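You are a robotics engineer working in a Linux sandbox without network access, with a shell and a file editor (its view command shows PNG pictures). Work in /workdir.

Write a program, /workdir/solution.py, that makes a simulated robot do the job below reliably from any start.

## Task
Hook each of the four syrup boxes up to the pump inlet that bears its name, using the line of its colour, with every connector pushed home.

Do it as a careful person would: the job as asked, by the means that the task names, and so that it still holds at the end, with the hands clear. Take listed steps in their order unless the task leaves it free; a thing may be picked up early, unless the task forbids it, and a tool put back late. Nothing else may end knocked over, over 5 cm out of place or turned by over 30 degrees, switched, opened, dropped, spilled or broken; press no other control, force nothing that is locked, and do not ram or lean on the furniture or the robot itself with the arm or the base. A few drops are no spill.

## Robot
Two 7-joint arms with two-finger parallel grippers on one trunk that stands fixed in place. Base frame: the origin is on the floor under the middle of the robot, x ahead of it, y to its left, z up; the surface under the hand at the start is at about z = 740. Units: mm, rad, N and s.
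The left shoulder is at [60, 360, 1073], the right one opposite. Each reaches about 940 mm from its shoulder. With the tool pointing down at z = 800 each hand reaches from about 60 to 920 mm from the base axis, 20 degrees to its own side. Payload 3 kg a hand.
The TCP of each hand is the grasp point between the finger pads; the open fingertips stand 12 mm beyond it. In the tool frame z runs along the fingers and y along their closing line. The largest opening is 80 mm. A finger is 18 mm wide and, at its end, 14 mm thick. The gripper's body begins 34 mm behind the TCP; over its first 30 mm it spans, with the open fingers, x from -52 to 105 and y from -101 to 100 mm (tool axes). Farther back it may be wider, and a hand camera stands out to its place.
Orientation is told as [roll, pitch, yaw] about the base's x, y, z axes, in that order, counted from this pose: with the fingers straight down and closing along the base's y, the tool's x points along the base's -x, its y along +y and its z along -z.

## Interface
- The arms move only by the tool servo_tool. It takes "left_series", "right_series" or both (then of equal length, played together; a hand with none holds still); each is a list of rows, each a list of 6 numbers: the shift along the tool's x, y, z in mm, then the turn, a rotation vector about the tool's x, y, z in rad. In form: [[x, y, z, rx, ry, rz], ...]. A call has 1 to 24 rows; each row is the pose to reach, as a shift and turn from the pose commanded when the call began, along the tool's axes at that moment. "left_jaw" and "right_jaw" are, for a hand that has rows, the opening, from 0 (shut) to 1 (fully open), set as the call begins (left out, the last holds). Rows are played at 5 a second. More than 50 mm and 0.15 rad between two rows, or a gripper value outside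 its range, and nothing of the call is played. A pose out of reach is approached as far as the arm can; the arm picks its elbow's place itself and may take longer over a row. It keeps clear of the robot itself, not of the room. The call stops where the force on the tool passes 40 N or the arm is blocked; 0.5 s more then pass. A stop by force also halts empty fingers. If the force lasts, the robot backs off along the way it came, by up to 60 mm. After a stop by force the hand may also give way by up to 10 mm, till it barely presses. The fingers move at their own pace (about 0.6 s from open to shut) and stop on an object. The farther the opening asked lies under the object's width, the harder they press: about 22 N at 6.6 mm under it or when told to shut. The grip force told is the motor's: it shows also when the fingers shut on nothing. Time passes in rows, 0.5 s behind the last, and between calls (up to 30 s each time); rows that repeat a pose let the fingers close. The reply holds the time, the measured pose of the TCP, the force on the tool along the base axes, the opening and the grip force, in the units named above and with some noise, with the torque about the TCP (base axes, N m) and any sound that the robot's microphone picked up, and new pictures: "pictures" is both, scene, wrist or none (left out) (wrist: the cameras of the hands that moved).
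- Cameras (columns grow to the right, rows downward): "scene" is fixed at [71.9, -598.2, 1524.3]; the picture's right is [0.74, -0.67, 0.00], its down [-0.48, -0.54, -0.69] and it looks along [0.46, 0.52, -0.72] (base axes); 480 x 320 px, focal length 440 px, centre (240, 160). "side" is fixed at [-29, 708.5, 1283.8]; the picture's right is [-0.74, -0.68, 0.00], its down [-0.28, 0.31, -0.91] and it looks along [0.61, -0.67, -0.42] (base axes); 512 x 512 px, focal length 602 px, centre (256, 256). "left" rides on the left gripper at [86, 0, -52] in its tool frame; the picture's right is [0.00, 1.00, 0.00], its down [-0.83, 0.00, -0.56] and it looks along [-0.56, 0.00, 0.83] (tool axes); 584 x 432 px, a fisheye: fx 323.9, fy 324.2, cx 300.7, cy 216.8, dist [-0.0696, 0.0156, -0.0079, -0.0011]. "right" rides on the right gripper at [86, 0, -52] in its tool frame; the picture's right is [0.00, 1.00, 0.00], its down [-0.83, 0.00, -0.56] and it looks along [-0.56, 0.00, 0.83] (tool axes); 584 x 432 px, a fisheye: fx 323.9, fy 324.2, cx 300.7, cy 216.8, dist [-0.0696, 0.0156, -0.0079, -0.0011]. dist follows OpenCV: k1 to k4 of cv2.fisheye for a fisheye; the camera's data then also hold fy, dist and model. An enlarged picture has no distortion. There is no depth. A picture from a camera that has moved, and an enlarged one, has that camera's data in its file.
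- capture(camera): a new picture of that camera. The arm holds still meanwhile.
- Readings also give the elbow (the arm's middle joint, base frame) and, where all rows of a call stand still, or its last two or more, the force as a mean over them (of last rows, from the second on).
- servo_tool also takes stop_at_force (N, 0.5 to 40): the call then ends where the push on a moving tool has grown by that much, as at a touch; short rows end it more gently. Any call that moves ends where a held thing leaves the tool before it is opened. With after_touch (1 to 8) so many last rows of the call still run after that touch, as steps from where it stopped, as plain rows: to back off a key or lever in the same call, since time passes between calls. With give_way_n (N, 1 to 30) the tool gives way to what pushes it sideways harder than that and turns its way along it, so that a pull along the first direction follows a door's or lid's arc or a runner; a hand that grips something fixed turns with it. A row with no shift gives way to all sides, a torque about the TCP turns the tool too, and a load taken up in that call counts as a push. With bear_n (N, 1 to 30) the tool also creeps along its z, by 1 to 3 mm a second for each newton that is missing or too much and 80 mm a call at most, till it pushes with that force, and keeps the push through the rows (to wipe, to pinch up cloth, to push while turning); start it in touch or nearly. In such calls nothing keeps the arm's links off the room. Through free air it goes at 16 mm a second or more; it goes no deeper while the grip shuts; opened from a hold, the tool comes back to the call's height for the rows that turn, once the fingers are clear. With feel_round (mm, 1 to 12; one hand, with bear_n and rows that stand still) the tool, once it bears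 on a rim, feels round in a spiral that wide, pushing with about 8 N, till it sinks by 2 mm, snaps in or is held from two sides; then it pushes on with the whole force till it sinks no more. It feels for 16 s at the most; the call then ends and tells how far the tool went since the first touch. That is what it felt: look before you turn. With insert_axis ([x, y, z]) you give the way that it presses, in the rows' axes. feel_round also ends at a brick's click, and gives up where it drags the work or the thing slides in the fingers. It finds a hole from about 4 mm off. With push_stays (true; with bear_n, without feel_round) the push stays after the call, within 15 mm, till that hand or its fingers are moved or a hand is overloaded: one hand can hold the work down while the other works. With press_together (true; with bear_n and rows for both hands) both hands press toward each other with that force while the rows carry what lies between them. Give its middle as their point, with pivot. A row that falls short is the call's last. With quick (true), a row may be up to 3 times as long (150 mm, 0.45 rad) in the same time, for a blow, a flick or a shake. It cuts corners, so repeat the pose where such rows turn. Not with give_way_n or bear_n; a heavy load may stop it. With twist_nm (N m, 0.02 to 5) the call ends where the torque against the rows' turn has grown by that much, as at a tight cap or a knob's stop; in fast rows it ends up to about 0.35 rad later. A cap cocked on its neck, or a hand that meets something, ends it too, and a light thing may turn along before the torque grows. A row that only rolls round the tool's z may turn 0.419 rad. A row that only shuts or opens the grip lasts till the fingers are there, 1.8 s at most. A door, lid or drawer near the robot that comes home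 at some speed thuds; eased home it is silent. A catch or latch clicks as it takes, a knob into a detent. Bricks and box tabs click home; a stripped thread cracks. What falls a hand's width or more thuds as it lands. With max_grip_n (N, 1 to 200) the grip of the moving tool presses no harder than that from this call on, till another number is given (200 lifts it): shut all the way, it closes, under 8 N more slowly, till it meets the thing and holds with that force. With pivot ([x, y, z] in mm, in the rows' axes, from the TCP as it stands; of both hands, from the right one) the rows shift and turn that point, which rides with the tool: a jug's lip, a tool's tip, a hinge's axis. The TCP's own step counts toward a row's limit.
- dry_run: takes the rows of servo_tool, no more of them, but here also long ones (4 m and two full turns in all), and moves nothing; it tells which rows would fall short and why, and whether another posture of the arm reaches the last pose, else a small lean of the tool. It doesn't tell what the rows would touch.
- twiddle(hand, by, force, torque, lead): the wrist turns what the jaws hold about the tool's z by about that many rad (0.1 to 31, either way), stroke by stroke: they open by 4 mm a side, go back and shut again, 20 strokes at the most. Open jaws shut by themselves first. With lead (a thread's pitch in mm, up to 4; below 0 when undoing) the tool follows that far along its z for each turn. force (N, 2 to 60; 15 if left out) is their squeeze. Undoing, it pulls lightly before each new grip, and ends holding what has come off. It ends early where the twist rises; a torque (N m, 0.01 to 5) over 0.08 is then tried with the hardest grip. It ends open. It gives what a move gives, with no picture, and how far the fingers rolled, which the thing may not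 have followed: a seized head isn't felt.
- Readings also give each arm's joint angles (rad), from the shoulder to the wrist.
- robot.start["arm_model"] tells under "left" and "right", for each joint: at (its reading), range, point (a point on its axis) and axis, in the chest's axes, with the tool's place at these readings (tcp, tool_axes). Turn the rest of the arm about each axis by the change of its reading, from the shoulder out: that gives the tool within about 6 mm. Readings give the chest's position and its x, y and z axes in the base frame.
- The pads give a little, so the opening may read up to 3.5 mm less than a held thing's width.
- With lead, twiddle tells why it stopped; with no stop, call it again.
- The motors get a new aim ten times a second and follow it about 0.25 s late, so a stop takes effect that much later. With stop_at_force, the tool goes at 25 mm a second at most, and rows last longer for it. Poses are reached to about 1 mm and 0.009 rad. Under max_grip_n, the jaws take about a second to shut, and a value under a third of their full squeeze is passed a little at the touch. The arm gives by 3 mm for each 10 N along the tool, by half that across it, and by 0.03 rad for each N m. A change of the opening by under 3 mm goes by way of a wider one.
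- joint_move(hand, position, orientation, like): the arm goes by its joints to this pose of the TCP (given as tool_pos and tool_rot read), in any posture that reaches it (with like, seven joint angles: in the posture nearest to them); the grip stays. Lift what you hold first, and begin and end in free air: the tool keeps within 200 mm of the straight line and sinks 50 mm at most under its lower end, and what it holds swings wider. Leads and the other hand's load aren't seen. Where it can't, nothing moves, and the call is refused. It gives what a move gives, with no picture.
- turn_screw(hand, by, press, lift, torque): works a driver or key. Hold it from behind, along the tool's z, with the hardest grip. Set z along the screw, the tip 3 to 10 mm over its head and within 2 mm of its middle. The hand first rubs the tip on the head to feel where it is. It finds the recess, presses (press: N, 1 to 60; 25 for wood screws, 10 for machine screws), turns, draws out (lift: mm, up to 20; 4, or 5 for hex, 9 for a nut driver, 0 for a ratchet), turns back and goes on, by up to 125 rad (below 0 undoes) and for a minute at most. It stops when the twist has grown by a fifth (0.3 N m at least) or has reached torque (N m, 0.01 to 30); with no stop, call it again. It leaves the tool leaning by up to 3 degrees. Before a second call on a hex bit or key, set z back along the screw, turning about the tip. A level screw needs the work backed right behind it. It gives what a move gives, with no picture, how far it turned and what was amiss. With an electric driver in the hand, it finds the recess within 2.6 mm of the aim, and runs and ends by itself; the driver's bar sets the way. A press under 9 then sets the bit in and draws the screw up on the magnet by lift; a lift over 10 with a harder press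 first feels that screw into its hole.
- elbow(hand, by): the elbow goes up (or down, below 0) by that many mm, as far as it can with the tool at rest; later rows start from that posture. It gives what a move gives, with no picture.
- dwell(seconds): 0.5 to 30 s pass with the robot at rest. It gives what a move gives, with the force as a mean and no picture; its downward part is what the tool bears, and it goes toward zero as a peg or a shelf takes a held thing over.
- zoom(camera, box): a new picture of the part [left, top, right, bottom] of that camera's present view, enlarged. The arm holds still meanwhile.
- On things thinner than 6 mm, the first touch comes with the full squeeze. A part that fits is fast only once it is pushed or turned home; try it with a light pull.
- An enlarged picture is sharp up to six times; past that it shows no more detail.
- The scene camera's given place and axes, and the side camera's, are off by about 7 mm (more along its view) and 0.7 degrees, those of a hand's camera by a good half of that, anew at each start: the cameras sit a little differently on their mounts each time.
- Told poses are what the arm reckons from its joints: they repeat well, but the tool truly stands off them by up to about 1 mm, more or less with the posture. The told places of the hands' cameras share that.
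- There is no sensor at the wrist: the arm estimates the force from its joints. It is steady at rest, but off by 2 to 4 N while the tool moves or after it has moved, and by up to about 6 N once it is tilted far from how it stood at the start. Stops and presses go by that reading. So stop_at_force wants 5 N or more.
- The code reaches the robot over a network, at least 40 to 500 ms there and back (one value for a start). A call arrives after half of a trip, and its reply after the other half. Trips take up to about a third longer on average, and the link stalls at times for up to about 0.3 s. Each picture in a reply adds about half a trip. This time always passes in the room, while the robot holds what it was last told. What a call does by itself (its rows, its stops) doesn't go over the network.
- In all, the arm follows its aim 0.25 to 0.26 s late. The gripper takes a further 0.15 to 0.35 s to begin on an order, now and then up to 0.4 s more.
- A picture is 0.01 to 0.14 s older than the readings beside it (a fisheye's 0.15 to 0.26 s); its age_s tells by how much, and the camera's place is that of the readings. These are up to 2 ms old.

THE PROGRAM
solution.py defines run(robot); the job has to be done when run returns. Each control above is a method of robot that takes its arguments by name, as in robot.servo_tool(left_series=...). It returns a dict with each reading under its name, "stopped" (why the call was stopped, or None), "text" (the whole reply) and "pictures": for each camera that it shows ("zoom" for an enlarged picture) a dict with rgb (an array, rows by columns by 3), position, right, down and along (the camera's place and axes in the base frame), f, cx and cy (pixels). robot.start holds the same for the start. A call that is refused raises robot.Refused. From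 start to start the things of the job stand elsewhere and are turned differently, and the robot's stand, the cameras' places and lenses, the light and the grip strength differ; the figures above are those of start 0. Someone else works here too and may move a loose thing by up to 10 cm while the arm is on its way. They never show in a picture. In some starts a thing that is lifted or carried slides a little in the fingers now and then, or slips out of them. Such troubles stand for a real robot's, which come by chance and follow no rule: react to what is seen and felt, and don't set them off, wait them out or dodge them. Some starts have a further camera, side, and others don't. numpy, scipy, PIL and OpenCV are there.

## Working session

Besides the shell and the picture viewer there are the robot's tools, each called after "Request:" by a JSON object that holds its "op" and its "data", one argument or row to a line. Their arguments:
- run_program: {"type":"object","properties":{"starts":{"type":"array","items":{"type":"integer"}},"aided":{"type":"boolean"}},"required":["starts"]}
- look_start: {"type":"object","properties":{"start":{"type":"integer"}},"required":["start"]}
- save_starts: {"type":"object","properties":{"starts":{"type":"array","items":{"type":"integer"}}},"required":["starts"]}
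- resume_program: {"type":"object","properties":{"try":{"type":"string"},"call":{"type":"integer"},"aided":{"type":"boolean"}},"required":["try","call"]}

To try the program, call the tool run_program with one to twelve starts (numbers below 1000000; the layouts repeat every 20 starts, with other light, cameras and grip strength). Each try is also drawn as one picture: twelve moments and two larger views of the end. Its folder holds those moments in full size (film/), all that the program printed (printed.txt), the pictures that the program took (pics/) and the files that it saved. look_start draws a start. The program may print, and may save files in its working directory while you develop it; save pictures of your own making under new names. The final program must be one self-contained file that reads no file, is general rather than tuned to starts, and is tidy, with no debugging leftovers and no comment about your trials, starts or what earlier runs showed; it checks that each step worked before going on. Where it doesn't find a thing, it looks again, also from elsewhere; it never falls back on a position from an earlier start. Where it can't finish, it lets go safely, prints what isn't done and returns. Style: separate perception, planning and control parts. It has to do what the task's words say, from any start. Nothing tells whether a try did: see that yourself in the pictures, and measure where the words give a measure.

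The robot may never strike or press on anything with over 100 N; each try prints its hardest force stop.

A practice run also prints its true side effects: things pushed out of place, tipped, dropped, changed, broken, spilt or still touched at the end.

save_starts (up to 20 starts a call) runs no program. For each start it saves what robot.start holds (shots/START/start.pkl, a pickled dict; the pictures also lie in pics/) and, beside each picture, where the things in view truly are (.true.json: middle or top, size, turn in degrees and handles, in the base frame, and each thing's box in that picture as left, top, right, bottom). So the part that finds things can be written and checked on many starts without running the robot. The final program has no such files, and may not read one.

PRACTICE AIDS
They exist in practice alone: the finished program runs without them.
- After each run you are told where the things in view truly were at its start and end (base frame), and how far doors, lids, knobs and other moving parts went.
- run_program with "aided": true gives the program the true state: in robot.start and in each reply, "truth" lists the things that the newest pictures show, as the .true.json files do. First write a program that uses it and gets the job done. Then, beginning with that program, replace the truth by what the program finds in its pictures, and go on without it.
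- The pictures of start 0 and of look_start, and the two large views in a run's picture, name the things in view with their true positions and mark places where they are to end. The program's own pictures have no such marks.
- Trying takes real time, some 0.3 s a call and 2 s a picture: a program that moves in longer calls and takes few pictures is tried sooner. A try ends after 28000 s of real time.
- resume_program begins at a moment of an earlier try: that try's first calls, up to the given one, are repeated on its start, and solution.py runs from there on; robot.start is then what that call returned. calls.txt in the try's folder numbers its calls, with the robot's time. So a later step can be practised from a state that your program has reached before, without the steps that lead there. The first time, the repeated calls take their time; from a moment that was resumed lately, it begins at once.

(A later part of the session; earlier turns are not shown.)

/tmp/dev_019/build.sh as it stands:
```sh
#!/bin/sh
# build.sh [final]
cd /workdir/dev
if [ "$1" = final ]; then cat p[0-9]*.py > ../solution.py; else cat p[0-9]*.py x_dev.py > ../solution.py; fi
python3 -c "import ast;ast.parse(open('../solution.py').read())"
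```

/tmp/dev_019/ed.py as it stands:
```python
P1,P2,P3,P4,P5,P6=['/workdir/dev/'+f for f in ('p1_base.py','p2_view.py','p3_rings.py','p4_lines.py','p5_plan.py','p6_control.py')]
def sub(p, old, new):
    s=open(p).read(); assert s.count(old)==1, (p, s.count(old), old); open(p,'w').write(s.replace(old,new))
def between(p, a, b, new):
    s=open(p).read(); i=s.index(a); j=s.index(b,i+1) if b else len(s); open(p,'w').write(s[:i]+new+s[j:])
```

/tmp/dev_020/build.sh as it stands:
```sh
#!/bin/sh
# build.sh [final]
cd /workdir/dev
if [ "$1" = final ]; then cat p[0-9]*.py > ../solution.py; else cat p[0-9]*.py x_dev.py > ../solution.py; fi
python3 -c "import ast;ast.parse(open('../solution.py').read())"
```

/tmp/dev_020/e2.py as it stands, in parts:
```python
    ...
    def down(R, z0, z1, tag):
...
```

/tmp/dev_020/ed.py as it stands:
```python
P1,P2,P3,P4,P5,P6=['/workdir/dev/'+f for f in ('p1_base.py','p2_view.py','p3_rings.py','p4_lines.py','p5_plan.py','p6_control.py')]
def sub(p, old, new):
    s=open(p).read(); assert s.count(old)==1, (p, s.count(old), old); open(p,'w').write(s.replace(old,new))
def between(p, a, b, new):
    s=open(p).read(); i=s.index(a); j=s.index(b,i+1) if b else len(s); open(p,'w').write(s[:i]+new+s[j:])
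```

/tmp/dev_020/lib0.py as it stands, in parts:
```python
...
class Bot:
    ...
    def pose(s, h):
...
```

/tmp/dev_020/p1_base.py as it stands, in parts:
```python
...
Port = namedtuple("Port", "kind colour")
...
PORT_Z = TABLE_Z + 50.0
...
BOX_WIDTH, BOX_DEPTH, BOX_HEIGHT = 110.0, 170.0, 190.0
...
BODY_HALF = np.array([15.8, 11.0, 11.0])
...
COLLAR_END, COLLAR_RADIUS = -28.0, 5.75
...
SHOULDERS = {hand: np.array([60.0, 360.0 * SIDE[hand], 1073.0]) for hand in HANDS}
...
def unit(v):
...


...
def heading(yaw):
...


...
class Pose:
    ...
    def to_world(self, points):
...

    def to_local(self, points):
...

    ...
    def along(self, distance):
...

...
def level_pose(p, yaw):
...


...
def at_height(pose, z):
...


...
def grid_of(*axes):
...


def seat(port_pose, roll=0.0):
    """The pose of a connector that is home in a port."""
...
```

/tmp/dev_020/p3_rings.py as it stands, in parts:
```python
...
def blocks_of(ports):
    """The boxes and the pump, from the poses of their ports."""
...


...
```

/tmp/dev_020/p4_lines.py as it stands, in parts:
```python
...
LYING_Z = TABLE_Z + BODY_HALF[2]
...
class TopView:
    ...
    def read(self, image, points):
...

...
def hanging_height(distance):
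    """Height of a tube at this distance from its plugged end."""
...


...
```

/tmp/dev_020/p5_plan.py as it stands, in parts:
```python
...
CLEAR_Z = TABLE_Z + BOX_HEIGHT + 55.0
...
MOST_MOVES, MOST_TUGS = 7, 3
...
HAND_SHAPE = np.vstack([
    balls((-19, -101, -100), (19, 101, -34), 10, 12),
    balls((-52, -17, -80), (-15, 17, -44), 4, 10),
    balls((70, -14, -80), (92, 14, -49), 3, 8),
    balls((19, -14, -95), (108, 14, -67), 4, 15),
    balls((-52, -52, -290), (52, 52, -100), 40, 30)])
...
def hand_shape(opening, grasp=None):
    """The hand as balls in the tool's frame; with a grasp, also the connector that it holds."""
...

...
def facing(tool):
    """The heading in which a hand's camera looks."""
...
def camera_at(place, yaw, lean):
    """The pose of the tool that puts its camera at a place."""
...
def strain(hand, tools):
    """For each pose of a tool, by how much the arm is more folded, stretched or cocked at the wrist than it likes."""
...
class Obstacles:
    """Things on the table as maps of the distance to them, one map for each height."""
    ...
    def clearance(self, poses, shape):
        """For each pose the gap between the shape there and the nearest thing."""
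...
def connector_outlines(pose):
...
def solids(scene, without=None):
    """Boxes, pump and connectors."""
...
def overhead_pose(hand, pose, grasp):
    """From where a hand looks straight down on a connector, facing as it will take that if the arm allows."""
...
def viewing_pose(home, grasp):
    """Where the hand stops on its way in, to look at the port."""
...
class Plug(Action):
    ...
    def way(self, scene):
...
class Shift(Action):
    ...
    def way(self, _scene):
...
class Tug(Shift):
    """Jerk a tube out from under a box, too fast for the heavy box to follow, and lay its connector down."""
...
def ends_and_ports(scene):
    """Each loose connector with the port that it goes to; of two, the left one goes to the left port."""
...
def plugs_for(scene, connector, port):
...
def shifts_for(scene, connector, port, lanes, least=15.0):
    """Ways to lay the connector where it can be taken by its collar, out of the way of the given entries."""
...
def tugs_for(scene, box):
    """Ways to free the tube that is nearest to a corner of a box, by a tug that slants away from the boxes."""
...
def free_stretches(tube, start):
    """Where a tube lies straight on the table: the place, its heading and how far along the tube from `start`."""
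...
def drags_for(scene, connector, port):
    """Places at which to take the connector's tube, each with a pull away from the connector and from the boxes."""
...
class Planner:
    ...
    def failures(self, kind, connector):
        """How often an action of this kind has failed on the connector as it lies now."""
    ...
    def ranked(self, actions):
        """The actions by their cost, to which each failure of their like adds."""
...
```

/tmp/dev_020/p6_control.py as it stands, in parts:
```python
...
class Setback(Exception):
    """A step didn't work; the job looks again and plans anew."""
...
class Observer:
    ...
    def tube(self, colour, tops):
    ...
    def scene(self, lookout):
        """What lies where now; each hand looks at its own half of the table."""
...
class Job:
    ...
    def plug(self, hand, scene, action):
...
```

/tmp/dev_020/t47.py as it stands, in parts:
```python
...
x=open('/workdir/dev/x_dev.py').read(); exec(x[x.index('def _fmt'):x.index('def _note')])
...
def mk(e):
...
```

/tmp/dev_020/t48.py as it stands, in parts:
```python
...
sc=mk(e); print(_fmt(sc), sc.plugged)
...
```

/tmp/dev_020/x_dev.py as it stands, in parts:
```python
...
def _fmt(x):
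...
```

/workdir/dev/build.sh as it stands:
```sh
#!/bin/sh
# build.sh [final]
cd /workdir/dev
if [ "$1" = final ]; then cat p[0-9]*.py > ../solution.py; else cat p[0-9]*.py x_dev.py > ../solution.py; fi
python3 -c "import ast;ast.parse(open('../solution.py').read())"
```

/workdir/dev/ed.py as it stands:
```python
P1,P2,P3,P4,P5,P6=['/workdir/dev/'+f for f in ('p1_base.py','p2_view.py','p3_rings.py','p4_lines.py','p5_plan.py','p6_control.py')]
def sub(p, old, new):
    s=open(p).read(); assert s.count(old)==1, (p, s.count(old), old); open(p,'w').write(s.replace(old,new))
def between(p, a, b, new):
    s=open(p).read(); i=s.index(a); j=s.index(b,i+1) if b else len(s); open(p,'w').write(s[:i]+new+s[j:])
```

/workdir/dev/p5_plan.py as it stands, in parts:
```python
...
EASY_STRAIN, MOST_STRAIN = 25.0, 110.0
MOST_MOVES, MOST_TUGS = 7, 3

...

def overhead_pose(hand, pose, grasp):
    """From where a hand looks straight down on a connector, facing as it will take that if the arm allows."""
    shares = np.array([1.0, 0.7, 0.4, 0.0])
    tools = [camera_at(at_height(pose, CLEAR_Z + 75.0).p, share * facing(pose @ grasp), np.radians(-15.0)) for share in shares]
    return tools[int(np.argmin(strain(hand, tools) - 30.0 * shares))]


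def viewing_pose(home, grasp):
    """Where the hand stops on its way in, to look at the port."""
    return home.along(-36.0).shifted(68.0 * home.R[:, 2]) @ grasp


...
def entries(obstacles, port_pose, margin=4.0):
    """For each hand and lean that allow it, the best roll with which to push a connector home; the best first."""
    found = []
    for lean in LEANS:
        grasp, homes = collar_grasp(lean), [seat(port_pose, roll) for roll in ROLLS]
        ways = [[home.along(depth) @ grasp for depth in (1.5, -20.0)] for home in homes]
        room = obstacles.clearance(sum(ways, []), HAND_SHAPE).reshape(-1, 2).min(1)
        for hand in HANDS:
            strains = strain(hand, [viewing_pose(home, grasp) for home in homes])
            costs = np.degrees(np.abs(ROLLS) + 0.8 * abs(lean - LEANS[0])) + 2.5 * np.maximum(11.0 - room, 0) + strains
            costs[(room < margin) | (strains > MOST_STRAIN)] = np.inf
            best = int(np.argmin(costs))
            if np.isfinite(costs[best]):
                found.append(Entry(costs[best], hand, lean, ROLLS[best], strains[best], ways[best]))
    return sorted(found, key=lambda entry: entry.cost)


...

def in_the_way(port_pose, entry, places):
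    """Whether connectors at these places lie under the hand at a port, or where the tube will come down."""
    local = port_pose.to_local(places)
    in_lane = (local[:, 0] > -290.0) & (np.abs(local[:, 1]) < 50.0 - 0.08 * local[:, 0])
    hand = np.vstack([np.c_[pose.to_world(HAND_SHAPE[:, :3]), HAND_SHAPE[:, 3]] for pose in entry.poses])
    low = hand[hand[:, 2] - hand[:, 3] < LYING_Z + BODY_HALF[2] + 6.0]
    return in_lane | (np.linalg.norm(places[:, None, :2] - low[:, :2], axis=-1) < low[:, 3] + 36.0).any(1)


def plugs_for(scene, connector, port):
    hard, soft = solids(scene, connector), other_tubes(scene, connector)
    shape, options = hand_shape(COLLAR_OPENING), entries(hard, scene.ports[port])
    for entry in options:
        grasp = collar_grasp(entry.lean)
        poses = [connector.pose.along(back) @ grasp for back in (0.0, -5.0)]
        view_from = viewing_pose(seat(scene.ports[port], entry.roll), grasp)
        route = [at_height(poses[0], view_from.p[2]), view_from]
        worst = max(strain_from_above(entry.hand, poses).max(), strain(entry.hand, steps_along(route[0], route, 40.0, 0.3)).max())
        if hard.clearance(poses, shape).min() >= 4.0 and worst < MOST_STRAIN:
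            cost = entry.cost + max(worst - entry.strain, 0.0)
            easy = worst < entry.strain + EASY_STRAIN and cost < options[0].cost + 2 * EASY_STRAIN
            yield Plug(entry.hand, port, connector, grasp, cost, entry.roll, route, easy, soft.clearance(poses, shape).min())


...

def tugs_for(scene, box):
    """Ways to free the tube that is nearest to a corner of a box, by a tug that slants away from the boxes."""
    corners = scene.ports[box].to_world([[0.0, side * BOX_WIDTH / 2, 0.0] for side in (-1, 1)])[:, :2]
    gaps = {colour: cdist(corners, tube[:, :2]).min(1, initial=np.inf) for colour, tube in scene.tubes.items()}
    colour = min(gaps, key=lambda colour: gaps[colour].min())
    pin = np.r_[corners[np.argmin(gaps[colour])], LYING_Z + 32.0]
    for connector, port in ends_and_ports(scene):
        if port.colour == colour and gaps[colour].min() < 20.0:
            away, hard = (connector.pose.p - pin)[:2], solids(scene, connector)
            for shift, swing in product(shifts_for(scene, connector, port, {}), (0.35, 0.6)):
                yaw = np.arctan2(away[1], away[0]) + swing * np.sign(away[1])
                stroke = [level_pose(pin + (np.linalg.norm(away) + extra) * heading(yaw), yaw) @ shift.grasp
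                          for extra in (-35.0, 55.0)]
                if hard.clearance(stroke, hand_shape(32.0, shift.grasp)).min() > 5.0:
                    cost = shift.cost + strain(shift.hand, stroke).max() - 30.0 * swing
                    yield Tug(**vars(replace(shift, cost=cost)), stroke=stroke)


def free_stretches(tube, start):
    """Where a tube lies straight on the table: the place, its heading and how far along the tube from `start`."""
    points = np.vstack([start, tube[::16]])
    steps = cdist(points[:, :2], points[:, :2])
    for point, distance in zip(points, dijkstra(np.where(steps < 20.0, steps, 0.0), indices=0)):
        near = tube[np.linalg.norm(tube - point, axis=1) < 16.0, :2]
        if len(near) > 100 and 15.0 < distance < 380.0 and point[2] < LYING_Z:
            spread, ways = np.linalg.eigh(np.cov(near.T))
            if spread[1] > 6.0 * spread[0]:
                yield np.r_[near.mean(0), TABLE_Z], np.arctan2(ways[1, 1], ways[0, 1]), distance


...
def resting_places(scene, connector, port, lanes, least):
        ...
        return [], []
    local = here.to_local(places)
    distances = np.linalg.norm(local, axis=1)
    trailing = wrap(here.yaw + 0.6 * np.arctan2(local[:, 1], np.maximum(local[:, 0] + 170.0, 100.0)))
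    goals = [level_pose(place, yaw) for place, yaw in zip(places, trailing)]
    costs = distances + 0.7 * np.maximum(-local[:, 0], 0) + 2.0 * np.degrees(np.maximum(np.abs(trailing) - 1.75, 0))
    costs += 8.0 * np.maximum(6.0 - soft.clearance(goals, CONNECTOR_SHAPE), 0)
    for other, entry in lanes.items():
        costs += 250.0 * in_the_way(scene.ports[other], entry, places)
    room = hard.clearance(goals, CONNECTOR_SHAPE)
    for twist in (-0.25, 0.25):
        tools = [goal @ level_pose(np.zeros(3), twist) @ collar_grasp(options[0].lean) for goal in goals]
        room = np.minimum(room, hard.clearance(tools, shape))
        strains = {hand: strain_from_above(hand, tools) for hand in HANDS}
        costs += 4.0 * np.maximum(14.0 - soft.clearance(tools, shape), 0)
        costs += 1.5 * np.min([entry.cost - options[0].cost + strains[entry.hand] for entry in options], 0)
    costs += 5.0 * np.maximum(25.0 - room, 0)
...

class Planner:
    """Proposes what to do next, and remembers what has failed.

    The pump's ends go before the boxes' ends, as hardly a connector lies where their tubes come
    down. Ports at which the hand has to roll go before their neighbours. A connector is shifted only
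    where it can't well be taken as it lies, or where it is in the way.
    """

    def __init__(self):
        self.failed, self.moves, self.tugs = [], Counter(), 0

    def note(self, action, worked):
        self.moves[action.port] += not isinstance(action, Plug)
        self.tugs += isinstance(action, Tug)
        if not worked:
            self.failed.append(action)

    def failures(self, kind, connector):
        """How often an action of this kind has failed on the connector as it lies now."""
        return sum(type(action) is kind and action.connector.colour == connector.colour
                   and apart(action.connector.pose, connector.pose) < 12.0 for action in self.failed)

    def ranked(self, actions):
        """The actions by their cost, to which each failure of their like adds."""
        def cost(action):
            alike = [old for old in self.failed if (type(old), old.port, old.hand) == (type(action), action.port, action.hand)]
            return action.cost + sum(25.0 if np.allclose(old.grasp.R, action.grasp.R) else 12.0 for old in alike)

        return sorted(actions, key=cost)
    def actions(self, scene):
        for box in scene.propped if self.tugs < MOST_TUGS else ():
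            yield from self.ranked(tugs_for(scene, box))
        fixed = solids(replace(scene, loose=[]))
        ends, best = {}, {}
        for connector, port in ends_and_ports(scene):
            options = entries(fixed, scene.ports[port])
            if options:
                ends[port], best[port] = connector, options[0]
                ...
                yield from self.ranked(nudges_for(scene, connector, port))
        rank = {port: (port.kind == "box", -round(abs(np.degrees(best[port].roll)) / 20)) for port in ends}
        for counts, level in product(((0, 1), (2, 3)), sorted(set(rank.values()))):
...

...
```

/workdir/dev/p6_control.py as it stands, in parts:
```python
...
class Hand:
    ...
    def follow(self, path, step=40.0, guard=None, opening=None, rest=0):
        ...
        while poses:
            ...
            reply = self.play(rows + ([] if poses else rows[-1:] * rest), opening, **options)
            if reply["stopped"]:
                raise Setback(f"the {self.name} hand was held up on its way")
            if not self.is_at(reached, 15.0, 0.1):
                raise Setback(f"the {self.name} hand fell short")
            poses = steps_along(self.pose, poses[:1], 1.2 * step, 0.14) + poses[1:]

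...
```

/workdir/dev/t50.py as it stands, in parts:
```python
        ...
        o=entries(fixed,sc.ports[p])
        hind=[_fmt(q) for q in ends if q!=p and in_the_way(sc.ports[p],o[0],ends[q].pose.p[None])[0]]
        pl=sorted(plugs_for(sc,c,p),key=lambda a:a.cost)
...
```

```bash
cd /workdir/dev; awk '$1>=505 && $1<=551' ../runs/020_start70/trace.txt | grep -v "servo\|joint\|capture" | cut -c1-170; python3 t48.py 70:520; awk '$1>=840 && $1<=875' ../runs/020_start77/trace.txt | grep "scene\|dry" | cut -c1-150
```

```text
507 scene  -> Scene(brown 495 -244 y-57)
510   dry left left hand would fall short: row 1 (row 1: the arm is stretched; short by 7.0 mm and 0.0 rad; another posture of the arm reaches the last pose)
511   dry left left hand would fall short: row 1 (row 1: the arm is stretched; short by 7.0 mm and 0.0 rad; another posture of the arm reaches the last pose)
512   dry right every row is in reach
512 choose  -> [right Shift right box:brown at 495 -244 y-57 grasp y70 l28 cost 303 goal 391 -422 f13 l28]
514   zoom {'camera': 'right', 'box': [223, 30, 381, 187]} TRUE brown [ 501. -245.  751.] y-51
514 find_again  -> Connector(brown P(501.2 -242.9 751.0 y-50.9 p0.0 r0))
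514 hover SETBACK the hand has no room at the brown connector
514 shift SETBACK the hand has no room at the brown connector
515   dry right every row is in reach
520 scene  -> Scene(brown 501 -243 y-51)
520 choose  -> [None None]
528 find_box box:green P(526.5 241.9 790.1 y8.6 p0.0 r0) -> P(526.5 241.9 790.1 y8.6 p0.0 r0)
529   dry left every row is in reach
534 find_box box:brown P(518.4 -340.4 790.0 y6.2 p0.0 r0) -> P(517.0 -341.0 790.0 y5.8 p0.0 r0)
535   dry right every row is in reach
538 scene  -> Scene(brown 502 -243 y-51)
538 choose  -> [None None]
544 scene  -> Scene(brown 501 -243 y-51)
547   dry left left hand would fall short: row 1 (row 1: the arm is stretched; short by 40.0 mm and 0.0 rad; another posture of the arm reaches the last pose)
548   dry left left hand would fall short: row 1 (row 1: the arm is stretched; short by 40.0 mm and 0.0 rad; another posture of the arm reaches the last pose)
549   dry left left hand would fall short: row 1 (row 1: the arm is stretched; short by 40.0 mm and 0.0 rad; another posture of the arm reaches the last pose)
550   dry left left hand would fall short: row 1 (row 1: the arm is stretched; short by 40.0 mm and 0.0 rad; another posture of the arm reaches the last pose)
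551   dry right every row is in reach
551 choose  -> [right Drag right box:brown at 501 -243 y-51 grasp y-22 l-0 cost 62 goal 318 -79 f-73 l-0]
Scene(brown 501 -243 y-51) {Port(kind='box', colour='orange'), Port(kind='box', colour='red'), Port(kind='box', colour='green'), Port(kind='pump', colour='orange'), Port(kind='pump', colour='red'), Port(kind='pump', colour='green'), Port(kind='pump', colour='brown')}
Port(kind='box', colour='brown') Connector(brown P(501.0 -243.0 751.0 y-51.0 p0.0 r0))
841   dry left every row is in reach
843   dry left every row is in reach
848 scene  -> Scene(green 325 392 y99)
857   dry left every row is in reach
863   dry right every row is in reach
866 scene  -> Scene(green 324 394 y102)
869   dry right right hand would fall short: row 1, 2 (row 1: the arm is stretched; short by 58.0 mm and 0.017 rad; another posture of the arm reaches
870   dry right right hand would fall short: row 1, 2 (row 1: the arm is stretched; short by 58.0 mm and 0.017 rad; another posture of the arm reaches
871   dry right right hand would fall short: row 1, 2 (row 1: the arm is stretched; short by 58.0 mm and 0.017 rad; another posture of the arm reaches
872   dry right right hand would fall short: row 1, 2 (row 1: the arm is stretched; short by 58.0 mm and 0.017 rad; another posture of the arm reaches
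873   dry right right hand would fall short: row 1, 2 (row 1: the arm is stretched; short by 58.0 mm and 0.017 rad; another posture of the arm reaches
874   dry right right hand would fall short: row 1, 2 (row 1: the arm is stretched; short by 58.0 mm and 0.017 rad; another posture of the arm reaches
875   dry left every row is in reach
```

```bash
cd /workdir/dev; cat > t49.py <<'EOF'
exec(open('/workdir/dev/t48.py').read())
connector,port=ends_and_ports(sc)[0]; tube=sc.tubes[connector.colour]; start=connector.pose.along(COLLAR_END-8).p
points = np.vstack([start, tube[::16]]); steps = cdist(points[:, :2], points[:, :2]); d=dijkstra(np.where(steps < 20.0, steps, 0.0), indices=0)
print(len(points), np.isfinite(d).sum(), np.sort(d[np.isfinite(d)])[-1], [(int(x[2]),int(np.degrees(x[1]))) for x in sorted(free_stretches(tube,start),key=lambda x:x[2])][::6])
EOF
python3 t49.py 70:520
```

```text
Scene(brown 501 -243 y-51) {Port(kind='pump', colour='green'), Port(kind='box', colour='red'), Port(kind='pump', colour='red'), Port(kind='box', colour='green'), Port(kind='pump', colour='brown'), Port(kind='box', colour='orange'), Port(kind='pump', colour='orange')}
Port(kind='box', colour='brown') Connector(brown P(501.0 -243.0 751.0 y-51.0 p0.0 r0))
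287 74 58.55103121126228 [(20, 136), (35, 132)]
```

View /workdir/view/a.png

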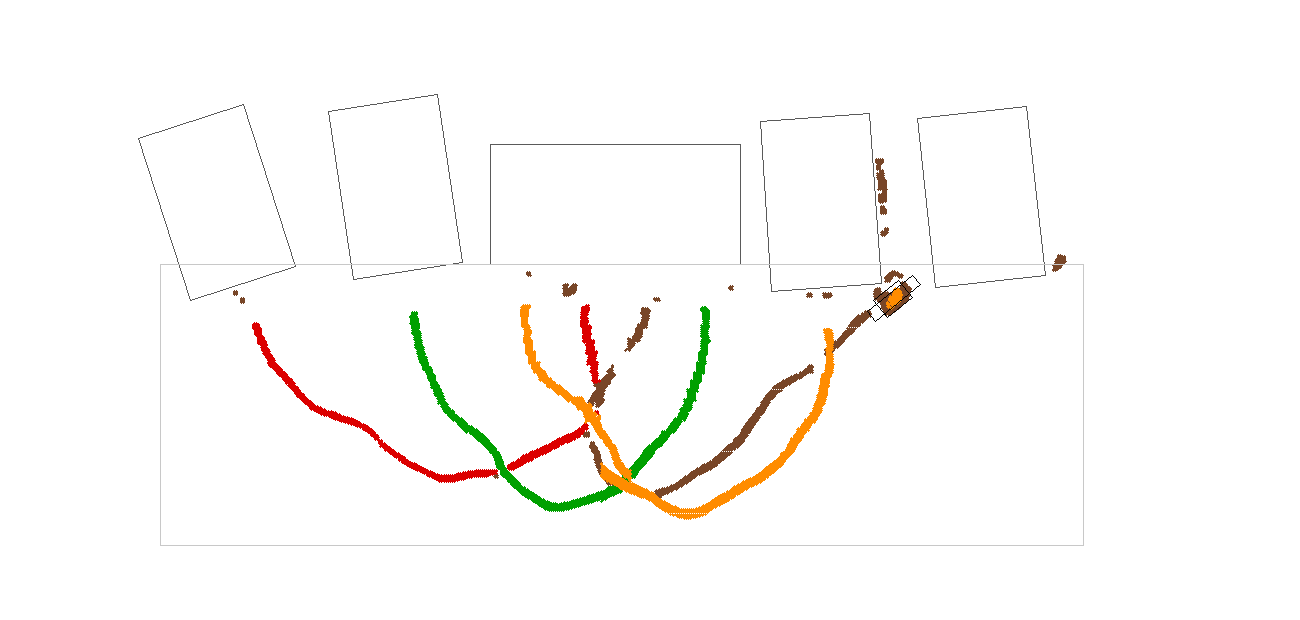

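```bash
cd /workdir/dev; cat > /tmp/e.py <<'EOF'
exec(open('ed.py').read())
sub(P5,'np.where(steps < 20.0, steps, 0.0)','np.where(steps < 45.0, steps, 0.0)')
between(P5,'def overhead_pose','def viewing_pose','''def overhead_pose(hand, pose, grasp):
    """From where a hand looks down on a connector: right above it and facing as it will take it, if the arm allows."""
    place = at_height(pose, CLEAR_Z + 75.0).p
    inward = unit((SHOULDERS[hand] - place) * [1, 1, 0])
    options = np.array(list(product((1.0, 0.7, 0.4, 0.0), (0.0, 45.0, 90.0))))
    tools = [camera_at(place + nearer * inward, share * facing(pose @ grasp), np.radians(-15.0)) for share, nearer in options]
    return tools[int(np.argmin(strain(hand, tools) + options @ [-30.0, 0.5]))]


''')
sub(P5,'''            strains = strain(hand, [viewing_pose(home, grasp) for home in homes])
''','''            strains = np.maximum(strain(hand, [viewing_pose(home, grasp) for home in homes]), strain(hand, [way[0] for way in ways]))
''')
between(P5,'def in_the_way','def plugs_for','''def future_tube(scene, port):
    """Where a tube may hang once it is in a port: it curves down to the table and toward the pump's middle."""
    face = scene.ports[port]
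    side = np.sign(face.to_local(blocks_of(scene.ports)[-1].face.p)[1])
    radius, run = grid_of([110.0, 170.0, 400.0], np.arange(0.0, 170.0, 4.0)).reshape(-1, 2).T
    back, aside = radius * np.sin(run / radius), side * radius * (1.0 - np.cos(run / radius))
    return seat(face).to_world(np.c_[COLLAR_END - back, aside, hanging_height(run) - PORT_Z])


def in_the_way(scene, port, entry, poses):
    """Whether connectors that lie so are under the hand at a port, or under the tube that will hang from it."""
    places = np.array([pose.along(-12.0).p[:2] for pose in poses])
    hand = np.vstack([np.c_[pose.to_world(HAND_SHAPE[:, :3]), HAND_SHAPE[:, 3]] for pose in entry.poses])
    low = hand[hand[:, 2] - hand[:, 3] < LYING_Z + BODY_HALF[2] + 6.0]
    under_hand = (cdist(places, low[:, :2]) < low[:, 3] + 42.0).any(1)
    return under_hand | (cdist(places, future_tube(scene, port)[:, :2]).min(1) < 42.0)


def spoils(scene, port, entries_elsewhere):
    """Whether a connector in this port, or its tube, would be in the hand's way at other ports."""
    later = Obstacles(connector_outlines(seat(scene.ports[port])), future_tube(scene, port))
    return any(later.clearance(entry.poses, HAND_SHAPE).min() < 7.0 for entry in entries_elsewhere)


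''')
sub(P5,"in_the_way(scene.ports[other], entry, places)","in_the_way(scene, other, entry, goals)")
between(P5,'def tugs_for','def free_stretches','''def tugs_for(scene, box):
    """Ways to free the tube that is nearest to a corner of a box. A tug along the box's face would drag the box."""
    corners = scene.ports[box].to_world([[0.0, side * BOX_WIDTH / 2, 0.0] for side in (-1, 1)])[:, :2]
    gaps = {colour: cdist(corners, tube[:, :2]).min(1, initial=np.inf) for colour, tube in scene.tubes.items()}
    colour = min(gaps, key=lambda colour: gaps[colour].min())
    pin = np.r_[corners[np.argmin(gaps[colour])], LYING_Z + 32.0]
    for connector, port in ends_and_ports(scene):
        if port.colour == colour and gaps[colour].min() < 20.0:
            away, hard = (connector.pose.p - pin)[:2], solids(scene, connector)
            for shift, slant in product(shifts_for(scene, connector, port, {}), np.radians([45.0, 55.0])):
                yaw = np.sign(away[1]) * (np.pi / 2 + slant)
                stroke = [level_pose(pin + (np.linalg.norm(away) + extra) * heading(yaw), yaw) @ shift.grasp
                          for extra in (-35.0, 55.0)]
                if hard.clearance(stroke, hand_shape(32.0, shift.grasp)).min() > 5.0:
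                    cost = shift.cost + strain(shift.hand, stroke).max() - 60.0 * slant
                    yield Tug(**vars(replace(shift, cost=cost)), stroke=stroke)


''')
between(P5,'class Planner','    def failures','''class Planner:
    """Proposes what to do next, and remembers what has failed.

    The pump's ends go before the boxes' ends, as hardly a connector lies where their tubes come
    down. A port waits while the hand needs the room before it at another port. A connector is shifted
    only where it can't well be taken as it lies, or where it is in the way; the more often it has been
    shifted, the less the planner asks of its place.
    """

    def __init__(self):
        self.failed, self.moves, self.tugs = [], Counter(), 0

    def note(self, action, worked):
        if isinstance(action, Tug):
            self.tugs += 1
        elif not isinstance(action, Plug):
            self.moves[action.port] += 1
        if not worked:
            self.failed.append(action)

''')
between(P5,'        rank = {port:',None,'''        rank = {port: (port.kind == "box", spoils(scene, port, [best[other] for other in ends if other != port and other.kind == port.kind]))
                for port in ends}
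        for counts, level in product(((0, 1), (2, 3)), sorted(set(rank.values()))):
            for actions in self.remedies(scene, ends, best, rank, level, counts):
                yield from self.ranked(actions)

    def remedies(self, scene, ends, best, rank, level, counts):
        """Groups of actions for the ports of one rank, the most direct first, of kinds that have failed so often."""
        def due(kind, port):
            return self.failures(kind, ends[port]) == count and (kind is Plug or self.moves[port] < MOST_MOVES)

        def good_enough(plug):
            moves = self.moves[plug.port]
            return (plug.easy or moves >= 3) and (plug.tube_gap > 1.0 or moves >= 2 and not count)

        @cache
        def plugs(port):
            return list(plugs_for(scene, ends[port], port))

        hindering = {port: [other for other in ends if other != port and self.moves[other] < 3
                            and in_the_way(scene, port, best[port], [ends[other].pose])[0]]
                     for port in ends if rank[port] == level}
        stage = sorted(hindering, key=lambda port: (len(hindering[port]), -ends[port].pose.p[0]))
        to_move = [(port, moved) for port in stage for moved in hindering[port] or [port]]
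        for count in counts:
            free = [port for port in stage if due(Plug, port) and not hindering[port]]
            yield from (filter(good_enough, plugs(port)) for port in free)
            for port, moved in (pair for pair in to_move if due(Shift, pair[1])):
                lanes = {other: best[other] for other in ends if other != moved and (other == port or rank[other] < rank[moved])}
                yield shifts_for(scene, ends[moved], moved, lanes, 15.0 + 20.0 * min(self.moves[moved], 3))
            yield from map(plugs, free)
            yield from (drags_for(scene, ends[moved], moved) for _, moved in to_move if due(Drag, moved))
        for count, port in product(counts, stage):
            if hindering[port] and due(Plug, port):
                yield plugs(port)
''')
sub(P5,'MOST_MOVES, MOST_TUGS = 7, 3','MOST_MOVES, MOST_TUGS = 10, 3')
sub(P6,'''            if reply["stopped"]:
                raise Setback(f"the {self.name} hand was held up on its way")
''','''            if reply["stopped"]:
                slipped = "left the tool" in reply["stopped"]
                raise Setback(f"the {self.name} hand {'lost its hold' if slipped else 'was held up on its way'}")
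''')
EOF
python3 /tmp/e.py; sed -i 's/in_the_way(sc.ports\[p\],o\[0\],ends\[q\].pose.p\[None\])/in_the_way(sc,p,o[0],[ends[q].pose])/' t50.py;  python3 t47.py 1 61:all 70:all | cut -c1-110
```

```text
61 34 0.9s Plug right pump:red at 336 -289 y-90 grasp y0 l23 cost 0 roll 0 easy 1 tube 30
61 75 1.5s Shift right pump:brown at 482 251 y84 grasp y-90 l20 cost 81 goal 364 249 f15 l20
61 111 1.5s Shift left pump:green at 441 -101 y-90 grasp y90 l10 cost 33 goal 342 -100 f-18 l10
61 138 0.7s Plug left pump:brown at 365 232 y111 grasp y0 l19 cost 11 roll 0 easy 1 tube 5
61 177 1.4s Shift left pump:green at 346 -103 y-108 grasp y90 l10 cost 17 goal 327 -102 f-21 l10
61 204 0.5s Plug right pump:green at 317 -120 y-111 grasp y0 l23 cost 4 roll 0 easy 1 tube 11
61 238 1.1s Shift left pump:orange at 241 384 y96 grasp y-90 l-30 cost 79 goal 266 320 f3 l-30
61 261 0.7s Plug right pump:orange at 258 321 y96 grasp y0 l27 cost 10 roll 0 easy 1 tube 12
61 301 0.8s Plug left box:orange at 290 -244 y-72 grasp y0 l19 cost 11 roll 0 easy 1 tube 61
61 324 0.7s Plug left box:brown at 395 -365 y-114 grasp y0 l19 cost 53 roll 30 easy 1 tube 50
61 351 0.7s Plug left box:brown at 349 -368 y-123 grasp y0 l23 cost 49 roll 30 easy 1 tube 37
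61 382 0.6s Plug left box:orange at 290 -244 y-72 grasp y0 l19 cost 11 roll 0 easy 1 tube 40
61 420 0.5s Plug left box:orange at 290 -244 y-72 grasp y0 l19 cost 11 roll 0 easy 1 tube 36
61 443 0.4s Plug left box:orange at 290 -244 y-72 grasp y0 l19 cost 11 roll 0 easy 1 tube 36
61 470 0.4s Plug left box:orange at 290 -244 y-72 grasp y0 l19 cost 11 roll 0 easy 1 tube 36
61 500 0.4s Plug left box:orange at 290 -244 y-72 grasp y0 l19 cost 11 roll 0 easy 1 tube 36
61 529 0.4s Plug left box:orange at 290 -244 y-72 grasp y0 l19 cost 11 roll 0 easy 1 tube 36
61 557 0.3s Plug left box:orange at 290 -244 y-72 grasp y0 l19 cost 11 roll 0 easy 1 tube 36
61 586 0.4s Plug right box:green at 409 356 y42 grasp y0 l23 cost 15 roll 0 easy 1 tube 65
61 615 0.4s Plug left box:orange at 290 -244 y-72 grasp y0 l19 cost 11 roll 0 easy 1 tube 36
61 646 0.4s Plug right box:green at 409 356 y42 grasp y0 l23 cost 15 roll 0 easy 1 tube 65
61 690 0.4s Plug left box:orange at 290 -244 y-72 grasp y0 l19 cost 11 roll 0 easy 1 tube 47
61 730 0.6s Shift left box:green at 410 356 y42 grasp y-100 l-0 cost 94 goal 426 308 f-58 l-0
61 753 0.8s Shift left box:green at 431 305 y21 grasp y-70 l-0 cost 80 goal 415 225 f-86 l-0
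61 782 0.2s Plug right box:green at 418 223 y-18 grasp y0 l23 cost 15 roll 0 easy 1 tube 19
70 34 0.6s Plug left pump:green at 401 -216 y-87 grasp y0 l23 cost 0 roll 0 easy 1 tube 30
70 70 0.7s Plug right pump:red at 309 -174 y-84 grasp y0 l23 cost 0 roll 0 easy 1 tube 11
70 109 1.0s Shift left pump:brown at 423 429 y96 grasp y-90 l-0 cost 124 goal 327 429 f23 l-0
70 132 0.5s Plug left pump:brown at 326 431 y114 grasp y0 l23 cost 9 roll 0 easy 1 tube 17
70 172 0.8s Shift left pump:orange at 254 216 y93 grasp y-90 l-30 cost 40 goal 327 215 f-10 l-30
70 195 0.4s Plug right pump:orange at 320 216 y78 grasp y0 l19 cost 10 roll 0 easy 1 tube 16
70 230 0.5s Plug right box:green at 380 371 y96 grasp y0 l23 cost 12 roll 0 easy 1 tube 42
70 253 0.4s Plug right box:green at 367 298 y105 grasp y0 l23 cost 8 roll 0 easy 1 tube 29
70 277 0.5s Plug right box:green at 359 287 y93 grasp y0 l23 cost 8 roll 0 easy 1 tube 36
70 300 0.5s Plug right box:green at 359 288 y93 grasp y0 l23 cost 8 roll 0 easy 1 tube 37
70 325 0.5s Plug right box:green at 360 288 y93 grasp y0 l23 cost 8 roll 0 easy 1 tube 38
70 348 0.5s Plug right box:green at 360 291 y90 grasp y0 l23 cost 8 roll 0 easy 1 tube 40
70 371 0.5s Plug right box:green at 336 263 y81 grasp y0 l23 cost 8 roll 0 easy 1 tube 36
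70 394 0.6s Plug left box:orange at 262 -347 y-93 grasp y0 l27 cost 29 roll 0 easy 1 tube 116
70 432 0.5s Plug left box:orange at 262 -347 y-93 grasp y0 l27 cost 29 roll 0 easy 1 tube 117
70 469 0.3s Plug left box:orange at 262 -347 y-93 grasp y0 l27 cost 29 roll 0 easy 1 tube 119
70 507 0.6s Shift left box:brown at 495 -244 y-57 grasp y70 l28 cost 203 goal 391 -310 f13 l28
70 520 1.3s Drag left box:brown at 501 -243 y-51 grasp y16 l-0 cost 49 goal 278 -54 f-35 l-0
70 538 1.2s Drag left box:brown at 502 -243 y-51 grasp y16 l-0 cost 49 goal 275 -52 f-35 l-0
70 544 1.6s Drag left box:brown at 501 -243 y-51 grasp y16 l-0 cost 49 goal 276 -52 f-35 l-0
70 573 0.9s Shift right box:brown at 411 -194 y-42 grasp y90 l-0 cost 68 goal 379 -306 f33 l-0
```

```bash
cd /workdir/dev; cat > /tmp/e.py <<'EOF'
exec(open('ed.py').read())
between(P5,'def in_the_way','def spoils','''def in_the_way(scene, port, entry, poses):
    """Whether connectors that lie so are under the hand at a port, or would be hard to get at once that is plugged."""
    places = np.array([pose.along(-12.0).p[:2] for pose in poses])
    hand = np.vstack([np.c_[pose.to_world(HAND_SHAPE[:, :3]), HAND_SHAPE[:, 3]] for pose in entry.poses])
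    low = hand[hand[:, 2] - hand[:, 3] < LYING_Z + BODY_HALF[2] + 6.0]
    under_hand = (cdist(places, low[:, :2]) < low[:, 3] + 42.0).any(1)
    under_tube = cdist(places, future_tube(scene, port)[:, :2]).min(1) < 42.0
    return under_hand | under_tube | (np.linalg.norm(places - scene.ports[port].p[:2], axis=1) < 135.0)


''')
sub(P5,'''        rank = {port: (port.kind == "box", spoils(scene, port, [best[other] for other in ends if other != port and other.kind == port.kind]))
                for port in ends}
''','''        rivals = {port: [best[other] for other in ends if other != port and other.kind == port.kind] for port in ends}
        rank = {port: (port.kind == "box", spoils(scene, port, rivals[port])) for port in ends}
''')
EOF
python3 /tmp/e.py; python3 t47.py 1 77:34 77:98 77:380 77:450 77:565 77:717 64:268 64:323 64:453 64:520 69:34 69:287 69:398 69:468 66:238 66:297 72:214 60:34 60:272 62:34 65:34| cut -c1-110; cat > t52.py <<'EOF'
exec(open('/workdir/dev/t47.py').read().split("if __name__")[0])
e=[e for e in S if e[0].endswith('77')][0]; sc=mk(e)
for a in sorted(tugs_for(sc,Port('box','green')),key=lambda a:a.cost)[:12]: print(_fmt(a), [p.p[:2].round() for p in a.stroke], '%.0f'%np.degrees(facing(a.stroke[0])))
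EOF
python3 t52.py
```

```text
77 34 0.8s Plug left pump:brown at 365 355 y90 grasp y0 l23 cost 5 roll 5 easy 1 tube 25
77 98 0.9s Plug left pump:brown at 366 356 y90 grasp y0 l23 cost 5 roll 5 easy 1 tube 25
77 380 0.7s Plug right box:orange at 279 -195 y-78 grasp y0 l23 cost 20 roll -20 easy 1 tube 23
77 450 0.5s Plug left box:green at 316 221 y-165 grasp y0 l23 cost 20 roll -15 easy 1 tube 4
77 566 0.6s Plug right box:orange at 279 -194 y-78 grasp y0 l23 cost 20 roll -20 easy 1 tube 18
77 711 0.9s Shift left box:green at 322 368 y123 grasp y-90 l-20 cost 61 goal 311 403 f32 l-20
64 268 0.5s Plug right box:green at 362 390 y54 grasp y0 l23 cost 76 roll 30 easy 1 tube 21
64 319 0.6s Plug right box:green at 362 390 y54 grasp y0 l23 cost 76 roll 30 easy 1 tube 91
64 451 1.0s Shift left box:brown at 327 -192 y-153 grasp y90 l10 cost 84 goal 246 -189 f-68 l10
64 518 0.3s Plug left box:orange at 340 -327 y-72 grasp y0 l19 cost 73 roll -30 easy 1 tube 73
69 34 0.8s Plug right pump:green at 525 -368 y-54 grasp y0 l19 cost 16 roll 0 easy 1 tube 25
69 287 1.5s Shift right box:brown at 579 -300 y-75 grasp y90 l20 cost 119 goal 493 -396 f1 l20
69 398 1.2s Shift right box:brown at 558 -261 y-54 grasp y80 l10 cost 56 goal 507 -294 f25 l10
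69 468 1.1s Shift right box:brown at 558 -261 y-54 grasp y80 l10 cost 57 goal 507 -294 f25 l10
66 238 1.2s Shift left box:green at 547 330 y99 grasp y-90 l-0 cost 49 goal 467 378 f19 l-0
66 297 0.5s Plug left box:orange at 409 -313 y-72 grasp y0 l23 cost 13 roll 0 easy 1 tube 29
72 214 1.2s Shift left box:green at 374 307 y105 grasp y-90 l-10 cost 69 goal 393 244 f15 l-10
60 34 0.7s Plug right pump:green at 574 -183 y-90 grasp y0 l31 cost 40 roll -15 easy 1 tube 11
60 272 0.8s Shift left box:green at 602 381 y84 grasp y-90 l10 cost 52 goal 535 365 f8 l10
62 34 0.7s Plug left pump:orange at 422 332 y81 grasp y0 l23 cost 0 roll 0 easy 1 tube 22
65 34 0.8s Plug left pump:orange at 371 328 y90 grasp y0 l23 cost 35 roll 35 easy 1 tube 39
Tug right pump:green at 487 -149 y-90 grasp y70 l28 cost 113 goal 320 -113 f-30 l28 [array([224.,   3.]), array([161., -61.])] -65
Tug right pump:green at 487 -149 y-90 grasp y70 l33 cost 115 goal 319 -129 f-28 l33 [array([224.,   4.]), array([160., -60.])] -65
Tug right pump:green at 487 -149 y-90 grasp y80 l33 cost 120 goal 319 -129 f-28 l33 [array([222.,   3.]), array([159., -61.])] -55
Tug right pump:green at 487 -149 y-90 grasp y70 l28 cost 137 goal 320 -113 f-30 l28 [array([184.,  53.]), array([110.,   1.])] -75
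Tug left pump:green at 487 -149 y-90 grasp y80 l28 cost 150 goal 351 -146 f-22 l28 [array([223.,   2.]), array([159., -62.])] -55
Tug left pump:green at 487 -149 y-90 grasp y70 l28 cost 153 goal 351 -146 f-22 l28 [array([224.,   3.]), array([161., -61.])] -65
Tug right pump:green at 487 -149 y-90 grasp y70 l33 cost 156 goal 319 -129 f-28 l33 [array([184.,  54.]), array([110.,   2.])] -75
Tug left pump:green at 487 -149 y-90 grasp y80 l33 cost 161 goal 350 -145 f-22 l33 [array([222.,   3.]), array([159., -61.])] -55
Tug right pump:green at 487 -149 y-90 grasp y80 l33 cost 162 goal 319 -129 f-28 l33 [array([182.,  54.]), array([108.,   2.])] -65
Tug left box:green at 482 435 y78 grasp y-90 l10 cost 166 goal 399 435 f4 l10 [array([389., 357.]), array([325., 420.])] 45
Tug left box:green at 482 435 y78 grasp y-80 l10 cost 171 goal 399 435 f4 l10 [array([389., 356.]), array([326., 420.])] 55
Tug left box:green at 482 435 y78 grasp y-90 l10 cost 176 goal 399 435 f4 l10 [array([374., 337.]), array([300., 389.])] 55
```

```bash
cd /workdir/dev; sh build.sh; cp -r /workdir/dev /tmp/dev_021
```

```text
(no output)
```

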